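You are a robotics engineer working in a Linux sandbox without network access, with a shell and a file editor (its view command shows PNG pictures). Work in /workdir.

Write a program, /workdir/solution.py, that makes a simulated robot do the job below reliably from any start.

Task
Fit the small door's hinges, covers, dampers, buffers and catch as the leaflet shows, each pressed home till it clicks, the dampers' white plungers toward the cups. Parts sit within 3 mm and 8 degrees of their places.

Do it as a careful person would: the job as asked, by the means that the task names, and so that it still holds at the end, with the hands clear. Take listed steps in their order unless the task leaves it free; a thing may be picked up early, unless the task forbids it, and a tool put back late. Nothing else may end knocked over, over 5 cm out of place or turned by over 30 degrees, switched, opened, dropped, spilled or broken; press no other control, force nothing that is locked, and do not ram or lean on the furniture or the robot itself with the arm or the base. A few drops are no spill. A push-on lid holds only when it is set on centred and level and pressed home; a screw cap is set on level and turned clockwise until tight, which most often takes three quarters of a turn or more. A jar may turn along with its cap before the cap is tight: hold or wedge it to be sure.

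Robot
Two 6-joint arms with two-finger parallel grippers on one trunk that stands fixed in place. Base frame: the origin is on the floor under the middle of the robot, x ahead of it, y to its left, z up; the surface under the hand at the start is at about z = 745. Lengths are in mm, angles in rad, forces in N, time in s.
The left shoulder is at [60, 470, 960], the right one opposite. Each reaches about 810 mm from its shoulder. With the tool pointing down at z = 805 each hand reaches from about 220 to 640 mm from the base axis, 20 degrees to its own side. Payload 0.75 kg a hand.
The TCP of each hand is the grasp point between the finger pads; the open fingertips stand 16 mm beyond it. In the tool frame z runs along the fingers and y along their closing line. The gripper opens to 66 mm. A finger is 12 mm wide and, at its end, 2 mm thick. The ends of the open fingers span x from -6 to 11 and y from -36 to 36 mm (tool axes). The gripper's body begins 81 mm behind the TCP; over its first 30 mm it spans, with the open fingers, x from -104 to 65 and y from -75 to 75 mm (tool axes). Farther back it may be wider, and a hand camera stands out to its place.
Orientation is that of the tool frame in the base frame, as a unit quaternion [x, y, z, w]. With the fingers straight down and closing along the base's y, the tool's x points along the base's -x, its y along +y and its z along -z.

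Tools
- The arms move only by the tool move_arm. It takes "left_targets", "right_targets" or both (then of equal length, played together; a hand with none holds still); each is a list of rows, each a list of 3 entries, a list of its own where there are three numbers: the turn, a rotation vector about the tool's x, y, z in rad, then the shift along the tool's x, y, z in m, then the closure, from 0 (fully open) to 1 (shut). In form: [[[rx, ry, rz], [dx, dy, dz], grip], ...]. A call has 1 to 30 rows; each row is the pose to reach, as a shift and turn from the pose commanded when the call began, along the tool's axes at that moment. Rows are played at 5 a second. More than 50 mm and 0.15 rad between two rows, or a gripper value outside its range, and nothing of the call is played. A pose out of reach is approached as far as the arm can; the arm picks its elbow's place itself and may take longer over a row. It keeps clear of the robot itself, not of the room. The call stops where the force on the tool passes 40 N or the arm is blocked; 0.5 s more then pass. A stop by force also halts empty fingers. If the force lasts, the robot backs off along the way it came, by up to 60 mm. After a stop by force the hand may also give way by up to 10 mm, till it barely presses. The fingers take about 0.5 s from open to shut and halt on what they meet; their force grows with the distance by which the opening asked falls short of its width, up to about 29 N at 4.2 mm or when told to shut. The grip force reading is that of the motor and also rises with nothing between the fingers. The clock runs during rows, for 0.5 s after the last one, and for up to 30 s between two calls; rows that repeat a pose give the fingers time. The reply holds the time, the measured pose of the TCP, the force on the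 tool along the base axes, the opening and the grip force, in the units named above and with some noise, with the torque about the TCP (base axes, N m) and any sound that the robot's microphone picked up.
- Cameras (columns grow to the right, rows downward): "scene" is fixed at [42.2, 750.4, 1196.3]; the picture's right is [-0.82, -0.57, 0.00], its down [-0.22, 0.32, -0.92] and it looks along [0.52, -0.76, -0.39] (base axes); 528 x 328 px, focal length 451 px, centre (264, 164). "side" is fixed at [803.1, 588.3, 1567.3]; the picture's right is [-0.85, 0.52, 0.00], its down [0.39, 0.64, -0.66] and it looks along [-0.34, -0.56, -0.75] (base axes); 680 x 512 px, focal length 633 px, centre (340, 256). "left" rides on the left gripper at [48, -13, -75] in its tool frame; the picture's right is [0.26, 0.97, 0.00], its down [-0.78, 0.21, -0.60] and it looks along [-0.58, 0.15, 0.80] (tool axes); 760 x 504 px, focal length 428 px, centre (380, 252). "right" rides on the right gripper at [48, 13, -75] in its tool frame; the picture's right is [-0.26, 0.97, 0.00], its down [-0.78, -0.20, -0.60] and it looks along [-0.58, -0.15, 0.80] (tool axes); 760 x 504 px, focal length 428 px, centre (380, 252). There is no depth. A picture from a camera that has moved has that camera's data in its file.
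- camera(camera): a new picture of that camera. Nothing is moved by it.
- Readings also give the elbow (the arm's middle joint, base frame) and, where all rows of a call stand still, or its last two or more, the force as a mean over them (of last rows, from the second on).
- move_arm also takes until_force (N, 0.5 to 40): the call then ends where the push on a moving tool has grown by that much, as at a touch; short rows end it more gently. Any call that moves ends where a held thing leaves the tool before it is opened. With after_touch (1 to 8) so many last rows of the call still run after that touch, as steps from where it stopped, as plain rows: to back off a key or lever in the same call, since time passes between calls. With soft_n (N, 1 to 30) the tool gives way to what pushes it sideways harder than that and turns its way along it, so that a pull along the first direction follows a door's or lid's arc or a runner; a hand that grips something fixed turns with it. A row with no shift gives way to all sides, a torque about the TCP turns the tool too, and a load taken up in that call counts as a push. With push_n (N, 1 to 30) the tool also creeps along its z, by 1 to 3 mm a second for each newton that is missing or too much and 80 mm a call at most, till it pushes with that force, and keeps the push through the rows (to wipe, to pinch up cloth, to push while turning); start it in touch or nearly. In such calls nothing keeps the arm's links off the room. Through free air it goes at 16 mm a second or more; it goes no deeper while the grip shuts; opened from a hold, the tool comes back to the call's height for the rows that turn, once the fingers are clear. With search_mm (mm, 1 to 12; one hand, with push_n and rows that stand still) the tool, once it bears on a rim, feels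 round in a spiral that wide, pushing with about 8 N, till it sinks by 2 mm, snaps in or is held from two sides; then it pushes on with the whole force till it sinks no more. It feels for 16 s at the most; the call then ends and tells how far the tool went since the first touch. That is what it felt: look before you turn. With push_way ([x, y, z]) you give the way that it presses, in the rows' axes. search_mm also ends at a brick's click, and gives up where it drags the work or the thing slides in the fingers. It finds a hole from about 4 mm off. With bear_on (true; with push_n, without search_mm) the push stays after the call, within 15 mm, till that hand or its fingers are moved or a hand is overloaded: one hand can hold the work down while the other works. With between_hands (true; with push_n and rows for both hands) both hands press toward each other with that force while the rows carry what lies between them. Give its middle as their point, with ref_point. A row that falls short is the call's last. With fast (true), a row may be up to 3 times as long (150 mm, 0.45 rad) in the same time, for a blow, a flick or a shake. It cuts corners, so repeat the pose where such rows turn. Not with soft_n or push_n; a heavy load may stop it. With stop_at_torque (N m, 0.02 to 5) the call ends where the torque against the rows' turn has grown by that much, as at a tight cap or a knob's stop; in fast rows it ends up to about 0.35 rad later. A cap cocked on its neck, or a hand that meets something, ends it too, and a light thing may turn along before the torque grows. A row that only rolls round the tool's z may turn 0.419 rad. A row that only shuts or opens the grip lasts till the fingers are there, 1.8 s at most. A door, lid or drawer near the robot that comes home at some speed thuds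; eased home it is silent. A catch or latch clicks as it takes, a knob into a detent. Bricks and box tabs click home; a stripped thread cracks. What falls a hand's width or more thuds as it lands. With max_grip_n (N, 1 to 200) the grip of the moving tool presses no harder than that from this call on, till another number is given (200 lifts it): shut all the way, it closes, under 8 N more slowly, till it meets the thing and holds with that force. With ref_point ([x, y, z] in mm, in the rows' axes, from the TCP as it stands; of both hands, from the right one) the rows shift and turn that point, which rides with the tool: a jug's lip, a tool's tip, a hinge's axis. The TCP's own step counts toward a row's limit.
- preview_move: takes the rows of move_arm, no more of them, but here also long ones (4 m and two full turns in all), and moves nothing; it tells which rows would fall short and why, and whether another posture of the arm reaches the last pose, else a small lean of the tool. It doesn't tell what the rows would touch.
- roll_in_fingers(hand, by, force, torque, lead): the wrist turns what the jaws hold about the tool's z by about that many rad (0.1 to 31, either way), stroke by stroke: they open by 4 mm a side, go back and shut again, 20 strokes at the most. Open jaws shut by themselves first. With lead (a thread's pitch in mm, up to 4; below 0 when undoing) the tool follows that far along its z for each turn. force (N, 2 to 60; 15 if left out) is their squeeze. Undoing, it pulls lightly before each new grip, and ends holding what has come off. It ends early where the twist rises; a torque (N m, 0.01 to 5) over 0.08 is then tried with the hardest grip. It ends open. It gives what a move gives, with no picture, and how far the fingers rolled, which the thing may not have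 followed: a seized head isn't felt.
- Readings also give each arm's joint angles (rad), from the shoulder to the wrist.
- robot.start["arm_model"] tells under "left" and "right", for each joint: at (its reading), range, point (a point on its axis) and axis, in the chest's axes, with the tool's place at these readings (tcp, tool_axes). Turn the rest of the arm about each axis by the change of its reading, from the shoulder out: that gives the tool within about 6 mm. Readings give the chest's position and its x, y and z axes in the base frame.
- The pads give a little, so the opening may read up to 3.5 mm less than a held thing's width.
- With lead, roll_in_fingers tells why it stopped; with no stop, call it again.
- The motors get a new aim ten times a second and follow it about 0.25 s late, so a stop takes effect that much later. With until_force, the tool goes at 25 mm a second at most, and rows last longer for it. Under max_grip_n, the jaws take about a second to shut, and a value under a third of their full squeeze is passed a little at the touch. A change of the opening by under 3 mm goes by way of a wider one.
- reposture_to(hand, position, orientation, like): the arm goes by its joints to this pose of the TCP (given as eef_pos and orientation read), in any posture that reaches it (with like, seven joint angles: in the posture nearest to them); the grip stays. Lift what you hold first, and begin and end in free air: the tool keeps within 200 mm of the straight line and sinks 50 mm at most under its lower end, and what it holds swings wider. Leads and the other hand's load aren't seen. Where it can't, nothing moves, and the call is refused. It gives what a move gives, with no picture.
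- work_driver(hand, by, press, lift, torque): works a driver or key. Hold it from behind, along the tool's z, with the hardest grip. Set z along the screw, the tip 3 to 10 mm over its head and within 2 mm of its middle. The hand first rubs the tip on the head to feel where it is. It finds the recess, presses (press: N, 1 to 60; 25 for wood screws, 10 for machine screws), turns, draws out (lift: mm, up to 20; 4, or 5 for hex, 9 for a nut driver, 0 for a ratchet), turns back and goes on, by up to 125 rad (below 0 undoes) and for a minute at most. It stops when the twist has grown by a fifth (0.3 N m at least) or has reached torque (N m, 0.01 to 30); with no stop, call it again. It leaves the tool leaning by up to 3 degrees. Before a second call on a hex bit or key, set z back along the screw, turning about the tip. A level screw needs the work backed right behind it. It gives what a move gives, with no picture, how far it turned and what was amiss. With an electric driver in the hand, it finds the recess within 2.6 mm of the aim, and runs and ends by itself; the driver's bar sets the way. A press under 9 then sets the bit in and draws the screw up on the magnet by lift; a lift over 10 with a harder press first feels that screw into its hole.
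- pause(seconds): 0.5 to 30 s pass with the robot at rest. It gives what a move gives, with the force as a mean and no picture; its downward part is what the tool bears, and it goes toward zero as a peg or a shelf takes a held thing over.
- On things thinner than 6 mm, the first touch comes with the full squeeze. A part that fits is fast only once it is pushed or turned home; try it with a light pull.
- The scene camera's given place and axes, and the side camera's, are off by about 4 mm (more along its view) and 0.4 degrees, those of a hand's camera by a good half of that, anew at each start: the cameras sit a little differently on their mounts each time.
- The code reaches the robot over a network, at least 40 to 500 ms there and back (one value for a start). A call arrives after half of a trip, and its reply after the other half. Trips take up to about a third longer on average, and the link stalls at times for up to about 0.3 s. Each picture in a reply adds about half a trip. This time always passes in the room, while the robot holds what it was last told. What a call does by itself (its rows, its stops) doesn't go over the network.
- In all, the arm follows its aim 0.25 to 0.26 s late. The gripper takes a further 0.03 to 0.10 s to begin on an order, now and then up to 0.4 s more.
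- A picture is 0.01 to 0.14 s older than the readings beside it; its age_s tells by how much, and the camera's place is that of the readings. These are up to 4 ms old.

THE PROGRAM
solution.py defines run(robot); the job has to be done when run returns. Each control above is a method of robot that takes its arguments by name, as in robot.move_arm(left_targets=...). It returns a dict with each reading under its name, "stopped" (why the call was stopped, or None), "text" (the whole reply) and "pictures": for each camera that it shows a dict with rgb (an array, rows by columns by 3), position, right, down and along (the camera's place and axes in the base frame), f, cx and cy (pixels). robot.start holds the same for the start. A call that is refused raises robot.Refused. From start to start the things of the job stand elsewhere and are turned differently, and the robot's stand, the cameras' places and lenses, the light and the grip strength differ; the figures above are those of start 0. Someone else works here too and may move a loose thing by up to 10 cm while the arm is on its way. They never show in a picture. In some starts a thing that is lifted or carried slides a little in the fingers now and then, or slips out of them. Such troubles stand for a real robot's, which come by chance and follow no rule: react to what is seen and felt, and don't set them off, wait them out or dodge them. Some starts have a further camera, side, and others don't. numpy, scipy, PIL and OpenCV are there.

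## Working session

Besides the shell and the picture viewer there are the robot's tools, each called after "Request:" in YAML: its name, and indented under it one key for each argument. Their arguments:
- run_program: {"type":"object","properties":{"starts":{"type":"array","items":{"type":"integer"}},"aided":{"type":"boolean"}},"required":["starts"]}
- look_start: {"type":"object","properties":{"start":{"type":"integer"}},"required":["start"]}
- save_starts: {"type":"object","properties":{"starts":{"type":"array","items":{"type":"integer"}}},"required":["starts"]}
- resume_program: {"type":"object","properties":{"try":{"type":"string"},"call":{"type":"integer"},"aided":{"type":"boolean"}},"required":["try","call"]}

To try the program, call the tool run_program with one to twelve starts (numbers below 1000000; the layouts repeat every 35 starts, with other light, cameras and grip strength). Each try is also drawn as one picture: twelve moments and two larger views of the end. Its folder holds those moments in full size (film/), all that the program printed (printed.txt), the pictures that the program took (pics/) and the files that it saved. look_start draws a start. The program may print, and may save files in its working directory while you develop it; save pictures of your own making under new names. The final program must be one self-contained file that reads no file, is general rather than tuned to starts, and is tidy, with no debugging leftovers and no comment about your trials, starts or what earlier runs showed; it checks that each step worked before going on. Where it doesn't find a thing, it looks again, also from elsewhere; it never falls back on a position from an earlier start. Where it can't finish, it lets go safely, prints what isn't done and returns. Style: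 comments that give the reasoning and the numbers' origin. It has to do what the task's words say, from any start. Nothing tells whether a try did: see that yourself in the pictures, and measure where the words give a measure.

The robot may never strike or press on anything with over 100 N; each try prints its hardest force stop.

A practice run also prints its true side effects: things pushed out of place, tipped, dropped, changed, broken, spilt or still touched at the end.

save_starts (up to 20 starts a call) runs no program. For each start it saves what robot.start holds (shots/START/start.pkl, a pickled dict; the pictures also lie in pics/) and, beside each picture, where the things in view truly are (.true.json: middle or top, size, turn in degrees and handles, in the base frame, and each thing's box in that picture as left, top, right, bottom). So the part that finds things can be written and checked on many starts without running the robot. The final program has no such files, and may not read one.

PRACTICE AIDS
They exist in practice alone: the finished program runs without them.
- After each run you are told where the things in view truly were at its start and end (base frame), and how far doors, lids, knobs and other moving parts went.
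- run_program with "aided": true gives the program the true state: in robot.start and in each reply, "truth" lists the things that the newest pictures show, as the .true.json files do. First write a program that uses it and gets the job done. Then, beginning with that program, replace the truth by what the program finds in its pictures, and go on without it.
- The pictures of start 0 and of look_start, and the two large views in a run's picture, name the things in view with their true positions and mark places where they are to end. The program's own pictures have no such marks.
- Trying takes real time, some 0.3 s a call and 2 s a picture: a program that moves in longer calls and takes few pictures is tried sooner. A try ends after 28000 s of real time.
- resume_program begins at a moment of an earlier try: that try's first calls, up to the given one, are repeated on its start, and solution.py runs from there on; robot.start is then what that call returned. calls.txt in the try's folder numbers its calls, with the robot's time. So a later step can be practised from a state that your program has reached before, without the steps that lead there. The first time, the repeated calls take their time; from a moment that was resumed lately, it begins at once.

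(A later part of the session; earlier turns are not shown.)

```bash
cd /workdir; cat src/g_cell.py src/i_job.py
```

```text
# ---------------------------------------------------------------- the cell

class Cell:
    """The robot and what it knows of its table."""

    def __init__(self, robot, jig):
        self.robot, self.reply, self.jig, self.parts = robot, robot.start, jig, []
        self.heard = set()      # the sounds since this was last cleared: a part snaps home, or pops loose
        pictures = robot.start['pictures']
        self.leaflet = find_leaflet(pictures, jig)
        self.arms = [Arm(self, name, jig) for name in HANDS]
        self.mapped = None, None
        for arm in self.arms:
            arm.find_fingers(pictures[arm.name])
            arm.look(pictures[arm.name])

    def call(self, name, **arguments):
        self.reply = getattr(self.robot, name)(**arguments)
        sounds = self.reply['text'].partition('heard:')[2]
        self.heard.update(sound for sound in ('snap', 'pop') if sound in sounds)
        if 'pop' in sounds:      # a part near a hand has come loose
            for part in self.parts:
                if any(norm(arm.tool()[:3, 3] - part.middle) < 110 for arm in self.arms):
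                    part.fast, part.pokes = False, 0
        return self.reply

    def other(self, arm):
        return self.arms[arm is self.arms[0]]

    def relief(self, without=None):
        parts = [p for p in self.parts if p is not without and all(p is not arm.load for arm in self.arms)]
        key = [p.pose.tolist() for p in parts]
        if key != self.mapped[0]:
            self.mapped = key, Relief(self.jig, self.leaflet, parts)
        return self.mapped[1]

    def headroom(self, arm, tools):
        """How high the hand and its load are over everything within 12 mm sideways."""
        points = np.r_[finger_points(arm.opening)[::3], BODY_POINTS]
        if arm.load:
            points = np.r_[points, apply(arm.hold, arm.load.kind.skin[::25])]
        return self.relief().gap(apply(tools, points), 12)

    def above(self, arm, tool):
        """The pose straight over this one from which the hand may travel: lagging joints cut corners by 20 mm."""
        return shift(0, 0, max(0, 22 - self.headroom(arm, tool))) @ tool

    def home(self, arm):
        return pose(upright(), [-230, arm.side * 330, 230])

    def way(self, arm, goal):
        """Joint waypoints to the goal that keep clear of the table's things and of the other arm, or None."""
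        start, home, other = arm.joints, arm.solve(self.home(arm)), self.other(arm)
        balls = arm_balls(other, other.joints)
        least = min(25, balls_gap(arm_balls(arm, start), balls) - 3)
        raised = np.array([0, -.1, 0, 0, 0, 0])
        aside = np.array([.15 * arm.side, 0, 0, 0, 0, 0])
        for way in [[goal]] + [[start + k * raised, goal + k * raised, goal] for k in (.6, 1.5, 3)] + [
                [start + step, *stops, goal + step, goal] for k in (0, 1.5, 3) for stops in ([], [home])
                for step in (k * raised, k * raised + aside)]:
            way = np.clip(way, *arm.limits.T)
            steps = [q for a, b in zip([start, *way], way) for q in arm.between(a, b, 30)]
            if self.headroom(arm, np.array([arm.tool(q) for q in steps])).min() > 14 and \
                    min(balls_gap(arm_balls(arm, q), balls) for q in steps) > least:
                return way
        return None

    def travel(self, arm, tool, polite=False):
        """Takes the hand straight up if need be, and across to this pose or to a safe height over it.

        An empty other hand that is in the way is sent home, unless this one is to be polite.
        """
        if self.headroom(arm, arm.tool()) < 19:
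            arm.line(self.above(arm, arm.tool()), 12)
        other, goal = self.other(arm), arm.solve(self.above(arm, tool))
        gap = balls_gap(arm_balls(arm, arm.solve(tool)), arm_balls(other, other.joints))
        way = self.way(arm, goal)
        if not polite and not other.load and (way is None or len(way) > 3 or gap < 45):
            self.park(other)
            way = self.way(arm, goal)
        if way is None:
            raise Setback('no clear way')
        arm.follow(way)
        self.check_grip(arm)

    def check_grip(self, arm):
        if arm.load and arm.opening < 6:
            arm.load.lost, arm.load = True, None
            raise Setback('the part slipped out')

    def park(self, arm):
        if norm((self.home(arm) - arm.tool())[:3, 3]) > 30:
            self.travel(arm, self.home(arm), True)

    def hand_shapes(self, arm):
        tool = arm.tool()
        return [(finger_shape(arm.opening), tool), (BODY, tool)]

    def looks(self, arms, without=None):
        """Pictures from these hands, taken at once, with all that may stand in front of a part noted in them."""
        pictures = [self.robot.camera(camera=arm.name)['pictures'][arm.name] for arm in arms]
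        for arm in self.arms:
            if arm.load:
                arm.load.pose = arm.tool() @ arm.hold
        parts = [p for p in self.parts if not p.lost]
        near = [(p.kind.shape, p.pose) for p in parts if without and p is not without and
                norm(p.middle - without.middle) < 90]
        views = []
        for arm, picture in zip(arms, pictures):
            hands = self.hand_shapes(self.other(arm))
            view = arm.look(picture, hands + [(p.kind.shape, p.pose) for p in parts])
            view.blockers = [(shape, inv(view.pose) @ T) for shape, T in hands + near + [(JIG, np.eye(4))]]
            views.append(view)
        return views

    def look(self, arm, without=None):
        return self.looks([arm], without)[0]

    def outlooks(self, arm, target, distances, rolls=(0,), swings=(0,)):
        """Poses in reach and in free air from which this hand's camera sees the target, and their costs."""
        tools = np.array([arm.sighting(upright(lean, arm.bearing(target) + swing, roll), target, distance, 135)
                          for lean in (-15, 0, 10, 20, 30, 40, 50) for swing in swings for roll in rolls
                          for distance in distances])
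        costs = posture_cost(arm, tools)
        good = np.isfinite(costs)
        good[good] = self.headroom(arm, tools[good]) > 22
        return tools[good], costs[good]

    def watch(self, arm, part, tool):
        """Sets the other hand's camera where it best sees the part that this arm will hold at that pose, if it can."""
        eye, T = self.other(arm), tool @ arm.hold
        points = apply(T, part.kind.skin[::len(part.kind.skin) // 120])
        points = points[points[:, 2] < T[2, 3] + 14]
        target, balls = points.mean(0), arm_balls(arm, arm.solve(tool))
        shapes = [(finger_shape(arm.opening), tool), (BODY, tool)] + [
            (p.kind.shape, p.pose) for p in self.parts if p is not part and norm(p.middle - target) < 90]
        own = (tool @ arm.lens)[:3, 3] - target
        tools, costs = self.outlooks(eye, target, (170, 200, 235, 275, 320, 370, 430), (-40, 0, 40), range(-60, 61, 20))
        lines = (tools @ eye.lens)[:, :3, 3] - target
        merits = 200 / norm(lines) * norm(np.cross(unit(lines), unit(own))) / (1 + .1 * costs)
        merits *= np.minimum(unit(lines)[:, 2] / .45, 1)
        best = 0, None
        for i in np.argsort(-merits):
            if merits[i] > best[0] and balls_gap(arm_balls(eye, eye.solve(tools[i])), balls) > 60:
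                hidden = np.any([shape.hides(apply(inv(S), points), apply(inv(S), target + lines[i]), 0)
                                 for shape, S in shapes], 0)
                best = max(best, (merits[i] * (1.05 - hidden.mean()), i))
        if best[1] is None or self.way(eye, eye.solve(tools[best[1]])) is None:
            return False
        self.travel(eye, tools[best[1]], True)
        return True

    def inspect(self, point, part=None):
        """Three close pictures of a place from different sides, by the arm that has the best view."""
        choices = []
        for arm in self.arms:
            tools, costs = self.outlooks(arm, point, (180, 220, 270, 340), range(-90, 91, 30), (-40, 0, 40))
            lines = (tools @ arm.lens)[:, :3, 3] - point
            costs = .3 * costs + norm(lines) / 100 + 6 * np.maximum(.6 - unit(lines)[:, 2], 0)
            chosen, total = [], 0
            for _ in range(3 * (len(costs) > 0)):
                chosen.append(costs.argmin())
                total += costs.min()
                costs = costs + 3 * np.exp(-(norm(unit(lines) - unit(lines[chosen[-1]])) / .6) ** 2)
            chosen.sort(key=lambda i: arm.solve(tools[i])[5] * (1 if arm.joints[5] < 0 else -1))
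            if chosen:
                choices.append((total - .002 * arm.side * point[1], arm, tools[chosen]))
        if not choices:
            raise Setback('no place to look from')
        _, arm, tools = min(choices, key=lambda choice: choice[0])
        arm.open_wide()
        views = []
        for tool in tools:
            self.travel(arm, tool)
            views.append(self.look(arm, part))
        return views


# ----------------------------------------------------------------- the job

class Move:
    """One carry: which arm takes the part by which grasp, and the tool's poses at both ends."""

    def __init__(self, cost, arm, grasp, source, target, seating):
        self.cost, self.arm, self.grasp, self.seating = cost, arm, grasp, seating
        self.source, self.target = source, target


class Job(Cell):
    """Planning the carries, and making them."""

    CARRY = 6.      # the cost of setting a part down and taking it up again
    # The attitudes in which a part may be set down (its direction that points up), and the cost of each.
    RESTS = {HINGE: [(HINGE.rests[0], 0)], COVER: [(Z, 0)], DAMPER: [(Z, 0), (Y, 0), (-Y, 0), (X, 2)],
             BUFFER: [(X, 0), (Z, 1.5)], CATCH: [(CATCH.rests[2], 0), (X, .5), (Z, .5)]}
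    # N: parts snap at 5 to 10, and slide in the fingers from 14 on. From 15 on, a push on a hinge's arm
    # (or on its damper) levers the hinge out again.
    PUSH = 12
    # Where the shut fingertips press on a part that stands in its seat, and how hard at the most.
    CROWN = {HINGE: ((10, 0, 1.5), 22), COVER: ((0, 0, 5.6), 20), DAMPER: ((4, 0, 13.2), 13),
             BUFFER: ((0, 0, 9.5), 20), CATCH: ((0, 0, 9), 20)}

    def __init__(self, robot, jig):
        super().__init__(robot, jig)
        self.seats, self.setbacks, self.dice = seats(), 0, np.random.default_rng(0)

    def spots(self, part):
        """Free, flat places before the door, left, middle and right, to set a part down on."""
        relief, found = self.relief(part), []
        others = np.array([p.middle[:2] for p in self.parts if p is not part] + [[1e3, 0]])
        for wanted in (-220, 0, 220):
            places = np.array([(x, y, TABLE) for x in (-215, -235, -255) for y in range(-320, 321, 20)], float)
            room = norm(places[:, None, :2] - others).min(1)
            flat = relief.gap(places[:, None], int(part.kind.radius) + 8) > -.1
            merit = np.minimum(room, 130) - .25 * np.abs(places[:, 1] - wanted) + .2 * places[:, 0] - 1e3 * ~flat
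            found.append(places[merit.argmax()])
        return found

    def placings(self, part):
        """The poses in which the part may be set down, with their costs."""
        kind, found = part.kind, []
        for spot, (up, cost) in itertools.product(self.spots(part), self.RESTS[kind]):
            for yaw in range(0, 1 if kind.axial and up[2] == 1 else 360, 30):
                R = turn(Z, yaw) @ frame(up, [1, .01, .02]).T
                found.append((pose(R, spot - [*(R @ kind.middle)[:2], (kind.corners @ R[2]).min()]), cost))
        return found

    def plan(self, part, seat):
        """The first carry of the cheapest way into the seat, with up to two stops on the table; or None."""
        kind, grasps, relief = part.kind, GRASPS[part.kind], self.relief(part)

        def options(T, wanted=True):
            """Costs and tool poses of all grasps at T, for one arm after the other."""
            wanted = np.broadcast_to(wanted, (2, len(grasps.costs)))
            found = [grasp_costs(arm, kind, T, relief, w) for arm, w in zip(self.arms, wanted)]
            return np.array([f[0] for f in found]), np.array([f[1] for f in found])

        def best(costs, targets, seating):
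            side, grasp = i = np.unravel_index(costs.argmin(), costs.shape)
            return Move(costs[i], self.arms[side], grasp, sources[i], targets[i], seating)

        # After setbacks chance has a say, so that the same failing grasp is not tried for ever.
        own = grasps.costs + self.dice.random((2, len(grasps.costs))) * min(self.setbacks, 4) * .6
        taking, sources = options(part.pose)
        seating, targets = options(shift(0, 0, 1) @ seat, grasps.seating > 0)
        moves = [best(taking + own + seating, shift(0, 0, -1) @ targets, True)]
        if moves[0].cost > self.CARRY + 2 and np.isfinite(taking).any():
            placings = self.placings(part)
            stops = [options(T) for T, _ in placings]
            tables = np.array([costs for costs, _ in stops])
            price = self.CARRY + np.array([cost for _, cost in placings])
            rest = price + (tables + own + seating).min((1, 2))      # from each placing on
            rest = np.minimum(rest, price + (tables + own + (tables + rest[:, None, None]).min(0)).min((1, 2)))
            moves += [best(taking + own + costs + later, tools, False) for (costs, tools), later in zip(stops, rest)]
        move = min(moves, key=lambda move: move.cost)
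        return move if np.isfinite(move.cost) else None

    def locate(self, part):
        """Looks at a part closely and brings its pose up to date; gives the pictures."""
        kind, views = part.kind, self.inspect(part.middle, part)
        fit = Fit(kind, part.pose, views, (2, 2, 1.4, 1, .7, .5))
        if fit.share < kind.plain + .1 or kind.axial:
            fit = max(fit, search(kind, views, part.middle, .5 * kind.radius + 6) or fit, key=lambda fit: fit.merit)
        self.note('located', kind.name, round(fit.share, 2), fit.matched.round(), np.round(apart(kind, fit.pose, part.pose), 1), fit.pose)
        if fit.share < kind.plain - .15:
            part.lost = True
            raise Setback(f'the {kind.name} is not where it was')
        part.pose = fit.pose
        return views

    def pick(self, part, move, views):
        arm, kind, tool = move.arm, part.kind, move.source
        width, relief = GRASPS[kind].widths[move.grasp], self.relief(part)
        spare = next((s for s in (14, 10, 7) if relief.gap(apply(tool, finger_points(width + s)), 2) > .7), 5)
        arm.set_grip(width + spare)
        self.travel(arm, shift(0, 0, 30) @ tool)
        # A last look: someone may have moved it meanwhile.
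        fit = Fit(kind, part.pose, views + [self.look(arm, part)], (1.4, 1, .5))
        self.note('last look', fit.matched.round(), fit.total.round(), inv(part.pose) @ fit.pose)
        if fit.matched[-1] < .35 * fit.total[-1] - 3:
            raise Setback(f'the {kind.name} has moved')
        tool, part.pose = fit.pose @ inv(part.pose) @ tool, fit.pose
        self.heard.clear()
        if not arm.lower(tool, within=min(.15 * spare, 1.2), level=.8) and (arm.tool() - tool)[2, 3] > 2.5:
            raise Setback(f'the fingers met something over the {kind.name}')
        arm.relax()
        arm.lower(tool, within=1.2, level=1.)
        arm.set_grip(*(width + np.array([4, 1, -2, -5, -5])), 0, 0)
        self.note('closed', arm.opening, width, inv(tool) @ arm.tool())
        # The pads give by up to 3.5 mm.
        if not -4.5 < arm.opening - width < 2:
            raise Setback(f'the fingers missed the {kind.name}')
        # The fingers have centred the part between them, whatever their own error was.
        error = inv(arm.tool()) @ tool
        arm.load, arm.hold = part, shift(error[:3, 3] * [1, 0, 1]) @ inv(GRASPS[kind].tools[move.grasp])
        part.pokes = 0
        arm.line(shift(0, 0, 15) @ arm.tool(), 5)
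        self.check_grip(arm)

    def find_hold(self, arm, eyes, trusting=True):
        """Measures how the part sits in the fingers, where it may have slid; False if it is not seen there."""
        self.check_grip(arm)
        part, kind = arm.load, arm.load.kind
        views, reaches = self.looks(eyes, part), (3, 2, 1.4, 1, .7, .5)
        part.pose = arm.tool() @ arm.hold
        # The pads leave it free to slide along them and to swing about the closing line.
        carry = adjoint(inv(arm.hold) @ shift(NIP))
        firm, slid = (carry @ spread(*sizes) @ carry.T for sizes in (([.6, 1, .6], .4), ([1.5, 8, 1.5], [2.5, .8, 2.5])))
        fit = Fit(kind, part.pose, views, reaches, (part.pose, slid))
        if fit.share < kind.plain:
            guesses = [arm.tool() @ shift(NIP + [x, 0, z]) @ pose(turn(Y, swing)) @ shift(-NIP) @ arm.hold
                       for x, z in ((0, 0), (-4, 0), (4, 0), (0, -4), (0, 4)) for swing in (-30, -15, 0, 15, 30)]
            fit = max([fit] + [Fit(kind, g, views, reaches, (g, slid)) for g in guesses], key=lambda fit: fit.merit)
        self.note('hold', kind.name, (fit.matched / fit.total).round(2), fit.total.round(), inv(part.pose) @ fit.pose, np.sqrt(fit.doubt.diagonal()[3:]), arm.opening)
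        if trusting:      # unless the pictures speak against it, it still sits as it was taken
            unmoved = Fit(kind, part.pose, views, reaches[2:], (part.pose, firm))
            self.note('firm', (unmoved.matched / unmoved.total).round(2), inv(part.pose) @ unmoved.pose)
            fit = unmoved if unmoved.share > fit.share - .04 else fit
        if fit.share > .35:
            part.pose, arm.hold = fit.pose, inv(arm.tool()) @ fit.pose
        return fit.share > .35

    def let_go(self, arm):
        """Opens the fingers a little and lifts the hand off."""
        arm.relax()
        if arm.load:
            arm.load.pose, arm.load = arm.tool() @ arm.hold, None
        arm.set_grip(*(arm.opening + np.array([0, 3, 9, 9])))
        arm.line(shift(0, 0, 25) @ arm.tool(), 6)

    def set_down(self, arm, goal):
        """Puts the held part on the table; goal is the part's pose there."""
        self.travel(arm, shift(0, 0, 25) @ goal @ inv(arm.hold))
        tool = goal @ inv(arm.hold)
        self.find_hold(arm, [arm])
        # A part that has slid is set down as it now sits, unless the hand can follow it.
        if np.isfinite(self.hand_cost(arm, (goal @ inv(arm.hold))[None]))[0]:
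            tool = goal @ inv(arm.hold)
        lowest = apply(tool, np.r_[apply(arm.hold, arm.load.kind.corners), finger_points(arm.opening)])[:, 2].min()
        self.heard.clear()
        arm.lower(shift(0, 0, TABLE - lowest) @ tool, short=-1.5, within=2)
        self.let_go(arm)

    def hand_cost(self, arm, tools, leeway=1.):
        """What it costs to have the loaded hand there; its fingers may reach too low by leeway mm."""
        return posture_cost(arm, tools) + crowding_cost(
            self.relief(), shift(0, 0, leeway) @ tools, np.full(len(tools), arm.opening))

    def put_away(self, arm):
        """Gets rid of the held part, at rest on the table if the hand can turn it so, or else as it is held."""
        part = arm.load
        goals, costs = map(np.array, zip(*self.placings(part)))
        costs = costs + self.hand_cost(arm, goals @ inv(arm.hold))
        if not np.isfinite(costs).any():
            goals = np.array([pose(upright(0, arm.bearing(spot)), spot + 20 * Z) for spot in self.spots(part)]) @ arm.hold
            costs = posture_cost(arm, goals @ inv(arm.hold))
        self.set_down(arm, goals[costs.argmin()])

    def insert(self, arm, seat, goal):
        """Brings the held part into its seat, presses it and lets go."""
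        part, kind = arm.load, arm.load.kind
        self.travel(arm, shift(0, 0, kind.depth + 25) @ goal @ inv(arm.hold))
        watched = self.watch(arm, part, shift(0, 0, kind.depth + 6) @ goal @ inv(arm.hold))
        eyes = [arm] + [self.other(arm)] * watched
        self.heard.clear()
        arm.lower(goal @ inv(arm.hold), short=kind.depth + 7, within=2)
        for attempt in range(5):
            arm.relax()
            if not self.find_hold(arm, eyes, attempt == 0):
                raise Setback(f'the {kind.name} is not seen in the fingers')
            goal = aligned(kind, seat.pose, part.pose)
            tool, tip = goal @ inv(arm.hold), apply(arm.hold, -kind.depth * Z)
            if not np.isfinite(self.hand_cost(arm, tool[None], max(kind.depth / 2, 1.5)))[0]:
                raise Setback(f'the {kind.name} has slid too far in the fingers')
            if norm(rotvec(tool[:3, :3].T @ arm.tool()[:3, :3])) > .06:      # turn first, and measure anew
                arm.line(shift(0, 0, kind.depth + 9) @ tool)
                continue

            def entered():
                return kind.depth + goal[2, 3] - (arm.tool() @ arm.hold)[2, 3]

            # Only the chamfers, about 1 mm wide, guide it in. On the rim it is not pressed: it would swing.
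            if arm.lower(tool, tip, kind.depth + 1, .35):
                arm.lower(tool, tip, max(kind.depth - 3.5, 0), .5)
            if entered() > 3 and kind.depth > 5:
                arm.lower(tool, tip, 1.5, 1.5)
            elif entered() > .8:
                arm.press(tip, 6)
            home = entered() > min(3.5, kind.depth - 2.5)
            if home:
                arm.press(tip, self.PUSH)
            self.note('inserted', kind.name, attempt, home, self.heard, inv(goal) @ arm.tool() @ arm.hold)
            # What stands in a hole can be let go of and poked; a cover or a damper would shift.
            if self.heard or (home and (kind not in (COVER, DAMPER) or attempt > 1)):
                break
            arm.relax()
            arm.line(shift(0, 0, kind.depth + 8) @ tool, 5)
        else:
            raise Setback(f'the {kind.name} does not enter')
        self.let_go(arm)
        self.examine(part, seat, eyes, self.heard == {'snap'})

    def poke(self, part, seat):
        """Presses a part that stands in its seat with the shut fingertips."""
        crown, most = self.CROWN[part.kind]
        crown, corners, choices = apply(part.pose, np.array(crown)), finger_points(0), []
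        crown[2] -= min(self.relief().gap(crown[None], 1) + 1, 0)      # a hinge may already wear its cover
        corners = corners[corners[:, 2] == FINGER_TIP]
        for arm, lean, swing, roll in itertools.product(self.arms, range(0, 56, 5), (-25, 0, 25), range(-90, 91, 30)):
            R = upright(lean, arm.bearing(crown) + swing, roll)
            tip = corners[corners @ R[2] < (corners @ R[2]).min() + .6].mean(0)
            choices.append((arm, pose(R, crown - R @ tip), tip))
        tools = np.array([tool for _, tool, _ in choices])
        costs = np.concatenate([posture_cost(arm, shift(0, 0, -3) @ own) for arm, own in zip(self.arms, np.split(tools, 2))])
        costs += crowding_cost(self.relief(), shift(0, 0, 3) @ tools, np.zeros(len(tools))) + 2 * tools[:, 2, 0] ** 2
        part.pokes += 1
        if not np.isfinite(costs).any():
            raise Setback(f'no way to press the {part.kind.name}')
        arm, tool, tip = choices[costs.argmin()]
        self.note('poke', arm.name, angle(tool[:3, 2], -Z).round(), tip, costs.min())
        arm.open_wide()
        self.travel(arm, shift(0, 0, 25) @ tool)
        self.look(arm)
        arm.set_grip(0, 0)
        self.heard.clear()
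        if arm.lower(tool, tip, 2, .7):
            arm.lower(tool, tip, -1, 1.2)
        arm.press(tip, most)
        pressed = arm.force[2] > .8 * most and norm((apply(arm.tool(), tip) - crown)[:2]) < 4
        self.note('poked', self.heard, apply(arm.tool(), tip) - crown, arm.force)
        arm.relax()
        arm.line(shift(0, 0, 25) @ arm.tool(), 6)
        self.examine(part, seat, [], self.heard == {'snap'}, pressed)

    def examine(self, part, seat, eyes, snapped, pressed=False):
        """Looks whether a part is home.

        A snap is not always heard; one that has not snapped springs back by 1.3 mm, however hard it was pressed.
        """
        kind, goal = part.kind, aligned(part.kind, seat.pose, part.pose)
        fit = eyes and Fit(kind, goal, self.looks(eyes, part), (3, 2, 1.4, 1, .7, .5), (goal, spread(6, 3)))
        if len(eyes) > 1 and fit.share > kind.plain:
            part.pose = fit.pose
        else:
            self.locate(part)
        proud = part.pose[2, 3] - seat.pose[2, 3]
        part.fast = alike(kind, part.pose, seat.pose, 3, 6) and (snapped or (pressed and proud < .7))
        self.note('RESULT', kind.name, part.fast, self.heard, fit and (fit.matched / fit.total).round(2), inv(aligned(kind, seat.pose, part.pose)) @ part.pose)

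    def standing(self, seat):
        """The part that stands in this seat, pressed home or not; or None."""
        for part in self.parts:
            if part.kind is seat.kind and not part.lost and all(part is not arm.load for arm in self.arms):
                off = (part.pose - seat.pose)[:3, 3]
                if part.fast and norm(off) < 10 or (norm(off[:2]) < 2.5 and off[2] < max(part.kind.depth - 2, 2.5) and
                                                    apart(part.kind, part.pose, seat.pose)[1] < 14):
                    return part
        return None

    def carry(self, seat):
        """One carry toward filling this seat."""
        kind = seat.kind
        taken = [self.standing(other) for other in self.seats if other is not seat]
        parts = [p for p in self.parts if p.kind is kind and not p.lost and p not in taken]
        parts = [p for p in parts if norm(p.pose[:3, 3] - seat.pose[:3, 3]) < 45] or parts      # first what is in the way
        moves = [self.plan(part, seat.pose) for part in parts]
        if not parts:
            raise Setback(f'no {kind.name} is in sight')
        part = parts[np.argmin([move.cost if move else 1e3 + self.dice.random() for move in moves])]
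        views = self.locate(part)
        move = self.plan(part, seat.pose)
        if move is None:
            raise Setback(f'no way to take the {kind.name}')
        self.note('move', move.arm.name, round(move.cost, 1), move.seating, move.grasp, 'leans', angle(move.source[:3, 2], -Z).round(), angle(move.target[:3, 2], -Z).round())
        self.pick(part, move, views)
        goal = move.target @ inv(GRASPS[kind].tools[move.grasp])
        if move.seating:
            self.insert(move.arm, seat, goal)
        else:
            self.set_down(move.arm, goal)

    def free_hands(self):
        """After a setback: what is still held is put away, and the hands are lifted clear."""
        for arm in self.arms:
            try:
                self.check_grip(arm)
                if arm.load:
                    self.put_away(arm)
            except Setback as setback:
                self.note('in free_hands', setback)
                if arm.load:      # down as far as it goes, wherever that is
                    self.heard.clear()
                    arm.lower(shift(0, 0, -self.headroom(arm, arm.tool())) @ arm.tool(), within=3)
            if arm.load or arm.grip > .95:
                self.let_go(arm)

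    def fill(self, seat):
        """One step toward having a part home in this seat."""
        seat.tries += 1
        try:
            self.free_hands()
            part = self.standing(seat)
            if part and part.pokes < 2:
                self.poke(part, seat)
            else:
                self.carry(seat)
        except Setback as setback:
            self.note('SETBACK', setback)
            self.setbacks += 1

    def undone(self):
        return [seat for seat in self.seats if not getattr(self.standing(seat), 'fast', False)]
```

```bash
cd /workdir; cat src/c_view.py src/e_parts.py
```

```text
# ---------------------------------------------------------------- pictures

def robust(residual, scale):
    return 1 / (1 + (residual / scale) ** 2) ** 2


class View:
    """One picture, with the camera's pose in the jig's frame and that pose's covariance."""

    SPACING = 4.      # pixels between edge samples that count as independent

    def __init__(self, picture):
        self.rgb, self.focal = picture['rgb'], picture['f']
        self.centre = np.array([picture['cx'], picture['cy']]) - .5
        self.image = cv2.GaussianBlur(self.rgb.astype('f4'), (0, 0), .7)
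        self.free = np.zeros(self.rgb.shape[:2], 'u1')      # pixels that may be measured
        self.free[4:-4, 4:-4] = 1
        self.pose = pose(frame(picture['along'], picture['right']), picture['position'])
        self.doubt = spread(.5, 5)
        self.blockers = []       # (shape, pose in the camera's frame) of what may stand in the way
        self.slopes = self.scenery = None

    def pixels(self, points):
        return self.focal * points[..., :2] / np.maximum(points[..., 2:], 1e-3) + self.centre

    def project(self, points):
        return self.pixels(apply(inv(self.pose), points))

    def ray(self, pixel):
        return self.pose[:3, :3] @ unit(np.r_[pixel - self.centre, self.focal])

    def usable(self, pixels):
        height, width = self.free.shape
        return self.free[np.clip(pixels[..., 1] + .5, 0, height - 1).astype(int),
                         np.clip(pixels[..., 0] + .5, 0, width - 1).astype(int)] > 0

    def paint(self, canvas, shape, T, value=1, margin=0, to_canvas=lambda pixels: pixels):
        """Fills the outline of the shape, which stands at T in the camera's frame."""
        for corners in shape.solids:
            seen = apply(T, corners)
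            if seen[:, 2].min() > 1:
                hull = cv2.convexHull((to_canvas(self.pixels(seen)) * 8).astype('i4'))
                cv2.fillConvexPoly(canvas, hull, value, cv2.LINE_8, 3)
                if margin:
                    cv2.polylines(canvas, [hull], True, value, 2 * margin, cv2.LINE_8, 3)

    def samples(self, shape, T, blockers=()):
        """The edge samples in sight: point, pixel, normal, whether that points to the bright side, weight."""
        rows = shape.edges(T, self.focal, self.SPACING)
        seen = apply(T, rows[:, :3])
        rows = rows[(seen[:, 2] > 10) & self.usable(self.pixels(seen))]
        rows = rows[~shape.hides(rows[:, :3], inv(T)[:3, 3])]
        for other, place in blockers:
            rows = rows[~other.hides(apply(inv(place) @ T, rows[:, :3]), inv(place)[:3, 3], -.4)]
        seen = apply(T, rows[:, :3])
        pixel = self.pixels(seen)
        along = (self.pixels(seen + .01 * rows[:, 3:6] @ T[:3, :3].T) - pixel) * 100
        bright = self.pixels(seen + .01 * rows[:, 6:9] @ T[:3, :3].T) - pixel
        normal = unit(along[:, ::-1] * [1, -1])
        normal[(bright * normal).sum(1) < 0] *= -1
        weight = rows[:, 12] * np.minimum(norm(along) / self.SPACING, 1)
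        return seen, pixel, normal, rows[:, 6:9].any(1), weight

    def find_edges(self, pixel, normal, signed, reach):
        """Offset along each normal to the likeliest edge within about reach pixels, and its contrast."""
        per_pixel = 2 if reach < 5 else 1
        steps = np.arange(-int(reach + 2.5) * per_pixel, int(reach + 2.5) * per_pixel + 1) / per_pixel
        spots = (pixel[:, None] + steps[:, None] * normal[:, None]).astype('f4')
        aside = (normal[:, ::-1] * [1, -1]).astype('f4')[:, None]
        colour = sum(cv2.remap(self.image, spots + d * aside, None, cv2.INTER_LINEAR,
                               borderMode=cv2.BORDER_REPLICATE) for d in (-1.2, 0, 1.2)) / 3
        change = (colour[:, 2 * per_pixel:] - colour[:, :-2 * per_pixel]) / 2
        grey = change.mean(2)
        tint = 1.2 * norm(change - grey[..., None])
        contrast = np.where(signed[:, None] & (grey < 0), tint * (grey > -tint), np.hypot(grey, tint))
        contrast *= self.usable(spots[:, per_pixel:-per_pixel])
        before, here, after = contrast[:, :-2], contrast[:, 1:-1], contrast[:, 2:]
        steps = steps[per_pixel + 1:-per_pixel - 1]
        merit = ((here >= before) & (here > after)) * here / (here + 6) * np.exp(-.5 * (steps / (.8 * reach)) ** 2)
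        best = np.arange(len(pixel)), merit.argmax(1)
        a, b, c = before[best], here[best], after[best]
        peak = np.clip(.5 * (a - c) / np.minimum(a - 2 * b + c, -1e-6), -.5, .5)
        return steps[best[1]] + peak / per_pixel, b * (merit[best] > 0)

    def measure(self, shape, T, reach, blockers=()):
        """Linear equations for a twist of the shape in the camera's frame.

        Gives their rows, their right sides (pixels), their weights, and the
        weight that they would have in all if every edge were found.
        """
        seen, pixel, normal, signed, weight = self.samples(shape, T, blockers)
        if len(seen) == 0:
            return np.zeros((0, 6)), np.zeros(0), np.zeros(0), 0.
        offset, contrast = self.find_edges(pixel, normal, signed, reach)
        rate = np.c_[normal, -(normal * seen[:, :2]).sum(1) / seen[:, 2]] * self.focal / seen[:, 2:]
        return np.c_[np.cross(seen, rate), rate], offset, weight * contrast ** 2 / (contrast ** 2 + 9), weight.sum()

    def glance(self, seen, normal, weight):
        """Rough match of edge samples in many placings at once (placings x samples x 3)."""
        if self.slopes is None:
            grey = cv2.resize(self.image.mean(2), None, fx=.5, fy=.5, interpolation=cv2.INTER_AREA)
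            free = cv2.resize(self.free.astype('f4'), grey.shape[::-1]) > .99
            gx, gy = cv2.Scharr(grey, -1, 1, 0) / 32, cv2.Scharr(grey, -1, 0, 1) / 32
            size = np.hypot(gx, gy) + 1e-6
            self.slopes = []
            for way in np.arange(12) * np.pi / 6:
                match = np.maximum((gx * np.cos(way) + gy * np.sin(way)) / size, 0) ** 8 * free / (1 + 36 / size ** 2)
                match = cv2.GaussianBlur(cv2.dilate(match.astype('f4'), np.ones((3, 3))), (0, 0), 1.5)
                self.slopes.append((match - .7 * cv2.blur(match, (25, 25))) * free)
            self.slopes = np.array(self.slopes)
        pixel = np.clip(self.pixels(seen) / 2 + .25, 0, np.array(self.slopes.shape[:0:-1]) - 1).astype(int)
        way = np.round(np.arctan2(normal[:, 1], normal[:, 0]) * 6 / np.pi).astype(int) % 12
        return self.slopes[way, pixel[..., 1], pixel[..., 0]] @ weight

    def backdrop(self):
        """At half size: which face of the bare jig or table lies behind each pixel, and where they show edges."""
        if self.scenery is None:
            rows, columns = np.mgrid[.5:self.free.shape[0]:2, .5:self.free.shape[1]:2]
            rays = np.dstack([columns - self.centre[0], rows - self.centre[1], np.full(rows.shape, self.focal)])
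            rays, eye = rays @ self.pose[:3, :3].T + 1e-6, self.pose[:3, 3]
            depth = (TABLE - eye[2]) / np.minimum(rays[..., 2], -1)
            rates, face = (1 / rays).astype('f4').transpose(2, 0, 1).copy(), np.zeros(rows.shape, 'u1')
            for i, size in enumerate(JIG_BOXES):
                ends = [[rate * np.float32(end - at) for end in size[2 * k:2 * k + 2]]
                        for k, (rate, at) in enumerate(zip(rates, eye))]
                entries = np.array([np.minimum(*pair) for pair in ends])
                entry = entries.max(0)
                hit = (entry > 0) & (entry < depth) & (entry < np.min([np.maximum(*pair) for pair in ends], 0))
                depth[hit], face[hit] = entry[hit], 3 * i + 1 + entries[:, hit].argmax(0)
            ground = eye + depth[..., None] * rays
            x, y = ground[..., 0], np.abs(ground[..., 1])
            face[(np.abs(x) < 42.8) & (y < 128) & (ground[..., 2] > -1)] = 255
            lines = cv2.morphologyEx(face, cv2.MORPH_GRADIENT, np.ones((3, 3))) > 0
            for i, (hx, hy, top, r) in enumerate(JIG_HOLES):
                out = np.where(np.abs(ground[..., 2] - top) < .5, np.hypot(x - hx, y - hy) - r, 99)
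                lines |= (out < 2 * depth) & (out > (-2 if r > 9 else -r))
                face[out < 0] = 254 - i
            self.scenery = face, lines
        return self.scenery

    def tints(self):
        """At half size: each pixel's tint against the board, against its own backdrop, and where that can be told.

        A tint is three logarithms, of red over green, blue over green and green, so no camera's colour cast shows in it.
        """
        face, lines = self.backdrop()
        tint = np.log(cv2.resize(self.image, face.shape[::-1], interpolation=cv2.INTER_AREA) + 15)
        tint = tint @ np.array([[1, 0, 0], [-1, -1, 1], [0, 1, 0]], 'f4')
        plain = ~lines & (cv2.resize(self.free.astype('f4'), face.shape[::-1]) > .99)
        usual = np.zeros((256, 3), 'f4')
        for k in np.unique(face[plain]):
            usual[k] = np.median(tint[plain & (face == k)], 0)
        odd = (tint - usual[face]) * plain[..., None]
        odd -= (cv2.medianBlur(np.clip(odd * 100 + 128, 0, 255).astype('u1'), 41) - 128.) / 100
        return tint - usual[3 * len(JIG_BLOCKS) + 3], odd, plain

    def crop(self, image, point, size, mm):
        """A square of a picture-sized (or half-sized) image round a point, at this many mm per pixel."""
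        seen = apply(inv(self.pose), point)
        part = image.shape[1] / self.free.shape[1]
        scale = mm * self.focal / seen[2] * part
        corner = (self.pixels(seen) + .5) * part - .5 - scale * (size - 1) / 2
        if scale > 1.3:
            image = cv2.GaussianBlur(image, (0, 0), .4 * scale)
        return cv2.warpAffine(image, np.c_[np.eye(2) * scale, corner], (size, size),
                              flags=cv2.INTER_LINEAR | cv2.WARP_INVERSE_MAP), scale

    def settle(self, shape, first, expected, doubt, reaches):
        """Fits the camera's pose to a shape, from a first guess and with a prior.

        Gives the weight of the edges that matched, their share of all, the pose,
        and the information that the picture alone holds about it.
        """
        prior, camera = np.linalg.inv(doubt), first
        for reach in reaches:
            rows, offset, weight, total = self.measure(shape, inv(camera), reach)
            error, step = untwist(inv(camera) @ expected), np.zeros(6)
            for scale in (1, .6, .4):
                weighted = rows.T * (.5 * weight * robust(offset - rows @ step, max(scale * reach, .9)))
                step = np.linalg.solve(weighted @ rows + prior, weighted @ offset - prior @ error)
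            camera = camera @ inv(twist(step))
        matched = weight @ np.exp(-.5 * ((offset - rows @ step) / .8) ** 2)
        return matched, matched / max(total, 1), camera, weighted @ rows

    def locate(self):
        """Fits the camera to the jig. While its pose is in much doubt, many turns of it are tried."""
        blur = np.sqrt(self.doubt.diagonal()[:3].max() + self.doubt.diagonal()[3:].max() / 250 ** 2)
        guesses, reaches = [self.pose], (6, 4, 2, 2)
        seen, _, normal, _, weight = self.samples(JIG, inv(self.pose))
        if blur * self.focal > 3 and len(seen) > 20:
            few = slice(None, None, max(1, len(seen) // 250))
            side = np.arange(-10, 11) * min(.012, blur / 3.5)
            turns = np.array(list(itertools.product(side, side, side[1::3])))
            score = self.glance(np.array([seen[few] @ rot(t).T for t in turns]), normal[few], weight[few])
            reaches = (12, 8) + reaches
            for _ in range(6 if blur > .015 else 2):
                best = turns[score.argmax()]
                score[np.abs((turns - best) * [1, 1, .4]).max(1) < .025] = -np.inf
                guesses.append(self.pose @ pose(rot(-best)))
        return max((self.settle(JIG, g, self.pose, self.doubt, reaches) for g in guesses), key=lambda fit: fit[0])


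def find_jig(pictures):
    """The jig's pose in the base frame, from the fixed cameras (to about 10 mm), or None."""
    views = [View(pictures[name]) for name in ('scene', 'side') if name in pictures]
    # Wherever both arms can work on it, on a table at the height that the task gives.
    middle = np.array([570, 0, 745 - TABLE])
    grid = np.array(list(itertools.product(range(-150, 151, 5), range(-220, 221, 5), [0])))
    guesses = []
    for yaw in range(-12, 13, 3):
        score = 0
        for view in views:
            seen, _, normal, _, weight = view.samples(JIG, inv(view.pose) @ pose(turn(Z, yaw), middle))
            few = slice(None, None, max(1, len(seen) // 300))
            if len(seen):
                score = score + view.glance(seen[few] + (grid @ view.pose[:3, :3])[:, None], normal[few], weight[few])
        guesses.append((np.max(score), pose(turn(Z, yaw), middle + grid[np.argmax(score)])))
    best = 0, None
    for _, jig in sorted(guesses, key=lambda guess: -guess[0])[:3]:
        fits = [v.settle(JIG, inv(jig) @ v.pose, inv(jig) @ v.pose, spread(1, 12), (6, 4, 3, 2, 2)) for v in views]
        matched = np.array([fit[0] for fit in fits])
        if matched.sum() > max(best[0], 40):
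            # The jig lies flat, so only its turn about the upright is kept.
            found = [untwist(view.pose @ inv(fit[2])) for view, fit in zip(views, fits)]
            best = matched.sum(), twist(matched @ found / matched.sum() * [0, 0, 1, 1, 1, 1])
    return best[1]


def find_leaflet(pictures, jig):
    """The pose of the leaflet's face in the jig's frame, or None. It leans back by 30 degrees behind the board."""
    card, best = leaflet_shape(), (0, None)
    views = [View(pictures[name]) for name in ('scene', 'side') if name in pictures]
    for view in views:
        view.pose = view.settle(JIG, inv(jig) @ view.pose, inv(jig) @ view.pose, spread(1, 12), (6, 4, 3, 2, 2))[2]
    grid = np.array(list(itertools.product(range(-40, 61, 3), range(-150, 151, 3), [0])))
    for yaw in range(-10, 11, 2):
        face, score = pose(turn(Z, yaw) @ turn(Y, 30), [145, 0, TABLE]), np.zeros(len(grid))
        for view in views:
            seen, _, normal, _, weight = view.samples(card, inv(view.pose) @ face)
            if (inv(face) @ view.pose)[0, 3] < -300:
                score += view.glance(seen[::3] + (grid @ view.pose[:3, :3])[:, None], normal[::3], weight[::3])
        if score.max() > max(best[0], 2):
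            best = score.max(), shift(grid[score.argmax()]) @ face
    return best[1]


# ----------------------------------------------------------- finding parts

class Fit:
    """A part's pose fitted to the edges in several views at once."""

    def __init__(self, kind, first, views, reaches, prior=None):
        """reaches are in mm; prior is a pose and the covariance of a twist in that pose's frame."""
        expected, doubt = prior or (first, None)
        about = adjoint(shift(-kind.middle))
        if doubt is None:
            information = about.T @ np.linalg.inv(spread([20, 20, 1 if kind.axial else 20], kind.radius / 2)) @ about
        else:
            information = np.linalg.inv(doubt)
        self.kind, self.pose = kind, first
        slack = [np.zeros(6) for _ in views]      # each camera may give a little, as far as it is in doubt
        for reach in reaches:
            normal = information.copy()
            side = information @ untwist(inv(self.pose) @ expected) * (doubt is not None)
            self.matched, self.total, kept = np.zeros(len(views)), np.zeros(len(views)), []
            for i, view in enumerate(views):
                T = twist(slack[i]) @ inv(view.pose) @ self.pose
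                pixels = np.clip(reach * view.focal / max(apply(T, kind.middle)[2], 50), 2, 16)
                rows, offset, weight, self.total[i] = view.measure(
                    kind.shape, T, pixels, view.blockers if reach < 1.5 else ())
                self.matched[i] = weight @ np.exp(-.5 * offset ** 2)
                weighted = rows.T * (.7 * weight * robust(offset, max(.6 * pixels, 1.2)))
                stiff, A = np.linalg.inv(view.doubt), adjoint(T)
                own = weighted @ rows
                give = np.linalg.inv(own + stiff)
                pull = weighted @ offset - stiff @ slack[i]
                normal += A.T @ (own - own @ give @ own) @ A
                side = side + A.T @ (weighted @ offset - own @ give @ pull)
                kept.append((give, pull, own @ A))
            step = np.linalg.solve(normal, side)
            slack = [s + give @ (pull - coupling @ step) for s, (give, pull, coupling) in zip(slack, kept)]
            self.pose = self.pose @ twist(step)
        self.doubt = np.linalg.inv(normal)
        self.share = self.matched.sum() / max(self.total.sum(), 1)
        self.merit = self.matched.sum() - (kind.plain - .15) * self.total.sum()

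    @property
    def middle(self):
        return apply(self.pose, self.kind.middle)


def edge_channels(view, point, cells, mm):
    """Eight maps round a point, one per direction of edge, in cells of mm; the jig's own edges count little."""
    image, scale = view.crop(view.image, point, 4 * cells, mm / 4)
    gx, gy = (cv2.Scharr(image, -1, *d) / 32 / min(scale, 1) for d in ((1, 0), (0, 1)))
    gx, gy = (2 * g - g.mean(2, keepdims=True) for g in (gx, gy))      # a change of hue counts double
    xx, yy, xy = (gx * gx).mean(2), (gy * gy).mean(2), (gx * gy).mean(2)
    strength, way = np.hypot(xx - yy, 2 * xy), np.arctan2(2 * xy, xx - yy) / 2
    free = view.crop(cv2.erode(view.free, np.ones((5, 5))), point, 4 * cells, mm / 4)[0]
    lines = view.crop(view.backdrop()[1].astype('f4'), point, 4 * cells, mm / 4)[0]
    strength = strength / (strength + 12) * free * (1 - .75 * lines)
    maps = [(strength * np.cos(way - k * np.pi / 8) ** 12).reshape(cells, 4, cells, 4).max((1, 3)) for k in range(8)]
    maps = np.array([cv2.GaussianBlur(m.astype('f4'), (0, 0), .7) for m in maps])
    return maps - .6 * maps.mean(0)


def search(kind, views, point, span, tries=10):
    """The best pose of a part of this kind whose middle is within span mm of the point, or None.

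    Outlines of the part in every attitude are slid over each view; the places
    on which the views agree are fitted properly and compared.
    """
    views = [v for v in views if v.usable(v.project(point))]
    if len(views) < 2:
        return None
    mm = kind.radius / 14
    reach = int(span / mm) + 2
    cells, wide = 2 * (reach + 19) + 1, 2 * reach + 1
    steps = np.arange(2 - reach, reach - 1) * mm
    offsets = np.array(list(itertools.product(steps, steps, steps)))
    offsets = offsets[(norm(offsets) <= span + mm) & (point[2] + offsets[:, 2] > TABLE)]
    scores, places = [], []
    for view in views:
        seen, R = apply(inv(view.pose), point), view.pose[:3, :3].T

        def cell(offset):
            return (view.pixels(seen + offset) - view.pixels(seen)) * seen[2] / view.focal / mm

        points, tangents = kind.outlines(unit(view.pose[:3, 3] - point) @ kind.turns)
        turned = (R @ kind.turns).transpose(0, 2, 1)
        at = cell(points @ turned)
        along = cell((points + .1 * tangents) @ turned) - at
        way = np.round(np.arctan2(along[..., 0], -along[..., 1]) * 8 / np.pi).astype(int) % 8
        at = np.clip(np.round(at), -19, 19).astype(int) + 19
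        windows = np.lib.stride_tricks.sliding_window_view(edge_channels(view, point, cells, mm), (wide, wide), (1, 2))
        windows = np.ascontiguousarray(windows * 400).astype('i2')
        scores.append(sum(windows[way[:, k], at[:, k, 1], at[:, k, 0]] for k in range(64)).reshape(len(at), -1))
        place = np.clip(np.round(cell(offsets @ R.T)), -reach, reach).astype(int) + reach
        places.append(place[:, 1] * wide + place[:, 0])
    likely = np.argsort(-sum(s.max(1).astype(int) for s in scores))[:500]
    joint = sum(s[likely][:, place].astype('f4') for s, place in zip(scores, places))
    guesses = []
    for i in np.argsort(-joint.max(1)):
        R, middle = kind.turns[likely[i]], point + offsets[joint[i].argmax()]
        guess = pose(R, middle - R @ kind.middle)
        if -3 * mm < jig_distance(apply(guess, kind.corners)).min() < 3 * mm + 6 and \
                not any(alike(kind, guess, other, 2.5 * mm, 22) for other in guesses):
            guesses.append(guess)
        if len(guesses) == tries:
            break
    fits = sorted((Fit(kind, g, views, mm * np.array([2, 2, 1.3, .8, .5, .3])) for g in guesses), key=lambda f: -f.merit)
    fits = [Fit(kind, f.pose, views, (1.4, 1.4, 1, .8, .5)) for f in fits[:3]]
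    return max(fits, key=lambda f: f.merit, default=None)


def apart(kind, a, b):
    """How far apart two poses of a part are, in mm and degrees, its symmetry allowed for."""
    if kind.axial:
        degrees = angle(a[:3, 2], b[:3, 2])
    else:
        degrees = min(np.degrees(norm(rotvec(a[:3, :3].T @ b[:3, :3] @ turn(Z, yaw))))
                      for yaw in ((0, 180) if kind is COVER else (0,)))
    return norm(apply(a, kind.middle) - apply(b, kind.middle)), degrees


def alike(kind, a, b, mm, degrees):
    return all(np.less(apart(kind, a, b), (mm, degrees)))


class Survey:
    """Finds parts in pictures of the whole table: first by their odd colour, then by their outline."""

    CELL = 3.

    def __init__(self, views, relief, leaflet):
        self.views = views
        # The table is 1200 mm wide, with the jig in its middle.
        x, y = np.mgrid[-330:270:self.CELL, -570:571:self.CELL]
        self.grid = np.dstack([x, y, 0 * x])
        self.grid[..., 2] = 7 - relief.gap(self.grid[:, :, None], 0)
        card = Shape()
        card.solid(np.r_[box(0, 0, -210, 210, 0, 312), box(180, 180, -210, 210, 104, 104)])
        for view in views:
            view.paint(view.free, card, inv(view.pose) @ leaflet, 0, 3)
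        self.tints, self.odds, self.plains = zip(*(view.tints() for view in views))
        self.plains = [plain.astype('f4') for plain in self.plains]

    def explain(self, kind, T):
        """Takes a known part, with the rim of its shadow, out of the pictures."""
        for view, plain in zip(self.views, self.plains):
            view.paint(view.free, kind.shape, inv(view.pose) @ T, 0, 2)
            view.paint(plain, kind.shape, inv(view.pose) @ T, 0, 2, lambda pixels: pixels / 2)

    def pooled(self, kind):
        """How much each place of the table looks like this kind; a geometric mean, so that the views have to agree."""
        total, weights = np.log(.3) * .4, .4
        for view, odd, plain in zip(self.views, self.odds, self.plains):
            # The hinge takes on any colour. Shadows change the brightness by a third, but hardly the hue.
            odd = norm(odd / [.1, .1, .35]) if kind is HINGE else odd[..., :2] @ unit(kind.tint[:2]) / .1
            maps = cv2.GaussianBlur(np.dstack([np.clip(odd, 0, 2) * plain, plain]).astype('f4'), (0, 0), 1.5)
            at = (view.project(self.grid) / 2 - .25).astype('f4')
            odd, seen = cv2.remap(maps, at, None, cv2.INTER_LINEAR).transpose(2, 0, 1)
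            weight = seen * (seen > .3) * (360 / norm(self.grid - view.pose[:3, 3])) ** 2
            total, weights = total + weight * np.log(odd / np.maximum(seen, .3) + .2), weights + weight
        return (np.exp(total / weights) - .2) * (self.grid[..., 2] < 20)

    def nearest(self, point):
        """The four views that show this point best."""
        def seen(view):
            around = view.usable(view.project(point + circle(0, 0, 0, 14, 8))).mean()
            return view.usable(view.project(point)) * around / norm(view.pose[:3, 3] - point)
        return [view for view in sorted(self.views, key=seen)[-4:] if seen(view)]

    def off_colour(self, fit):
        """By how many spreads the colour inside a fitted outline differs from its kind's."""
        tints = [fit.kind.tint[None]]
        for view, tint, plain in zip(self.views, self.tints, self.plains):
            inside = np.zeros(plain.shape, 'u1')
            view.paint(inside, fit.kind.shape, inv(view.pose) @ fit.pose, to_canvas=lambda pixels: pixels / 2)
            tints.append(tint[cv2.erode(inside, np.ones((2, 2))) * plain > 0])
        return norm((np.median(np.vstack(tints), 0) - fit.kind.tint) / fit.kind.tint_spread)

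    def find(self, kind, count):
        """The poses of up to so many parts of this kind, from the blobs of about its size."""
        size = .3 * kind.radius / self.CELL
        blobs = cv2.GaussianBlur(self.pooled(kind), (0, 0), size)
        blobs -= .5 * cv2.GaussianBlur(blobs, (0, 0), 2 * size)
        fits = []      # scores and fits of different parts, the best first
        for _ in range(20):
            peak = np.unravel_index(blobs.argmax(), blobs.shape)
            if blobs[peak] < .15 or sum(score > kind.plain + .08 for score, _ in fits) >= count:
                break
            point = self.grid[peak]
            blobs[norm(self.grid[..., :2] - point[:2]) < .7 * kind.radius + 4] = 0
            fit = search(kind, self.nearest(point), point, .5 * kind.radius + 6)
            if fit:
                ranked = sorted(fits + [(fit.share - .08 * max(self.off_colour(fit) - 1.5, 0), fit)], key=lambda f: -f[0])
                fits = [(score, fit) for i, (score, fit) in enumerate(ranked) if score > .3 + .35 * kind.plain and all(
                    norm(fit.middle - better.middle) > min(kind.radius + 2, 25) for _, better in ranked[:i])]
        for _, fit in fits[:count]:
            self.explain(kind, fit.pose)
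        return [fit.pose for _, fit in fits[:count]]
```

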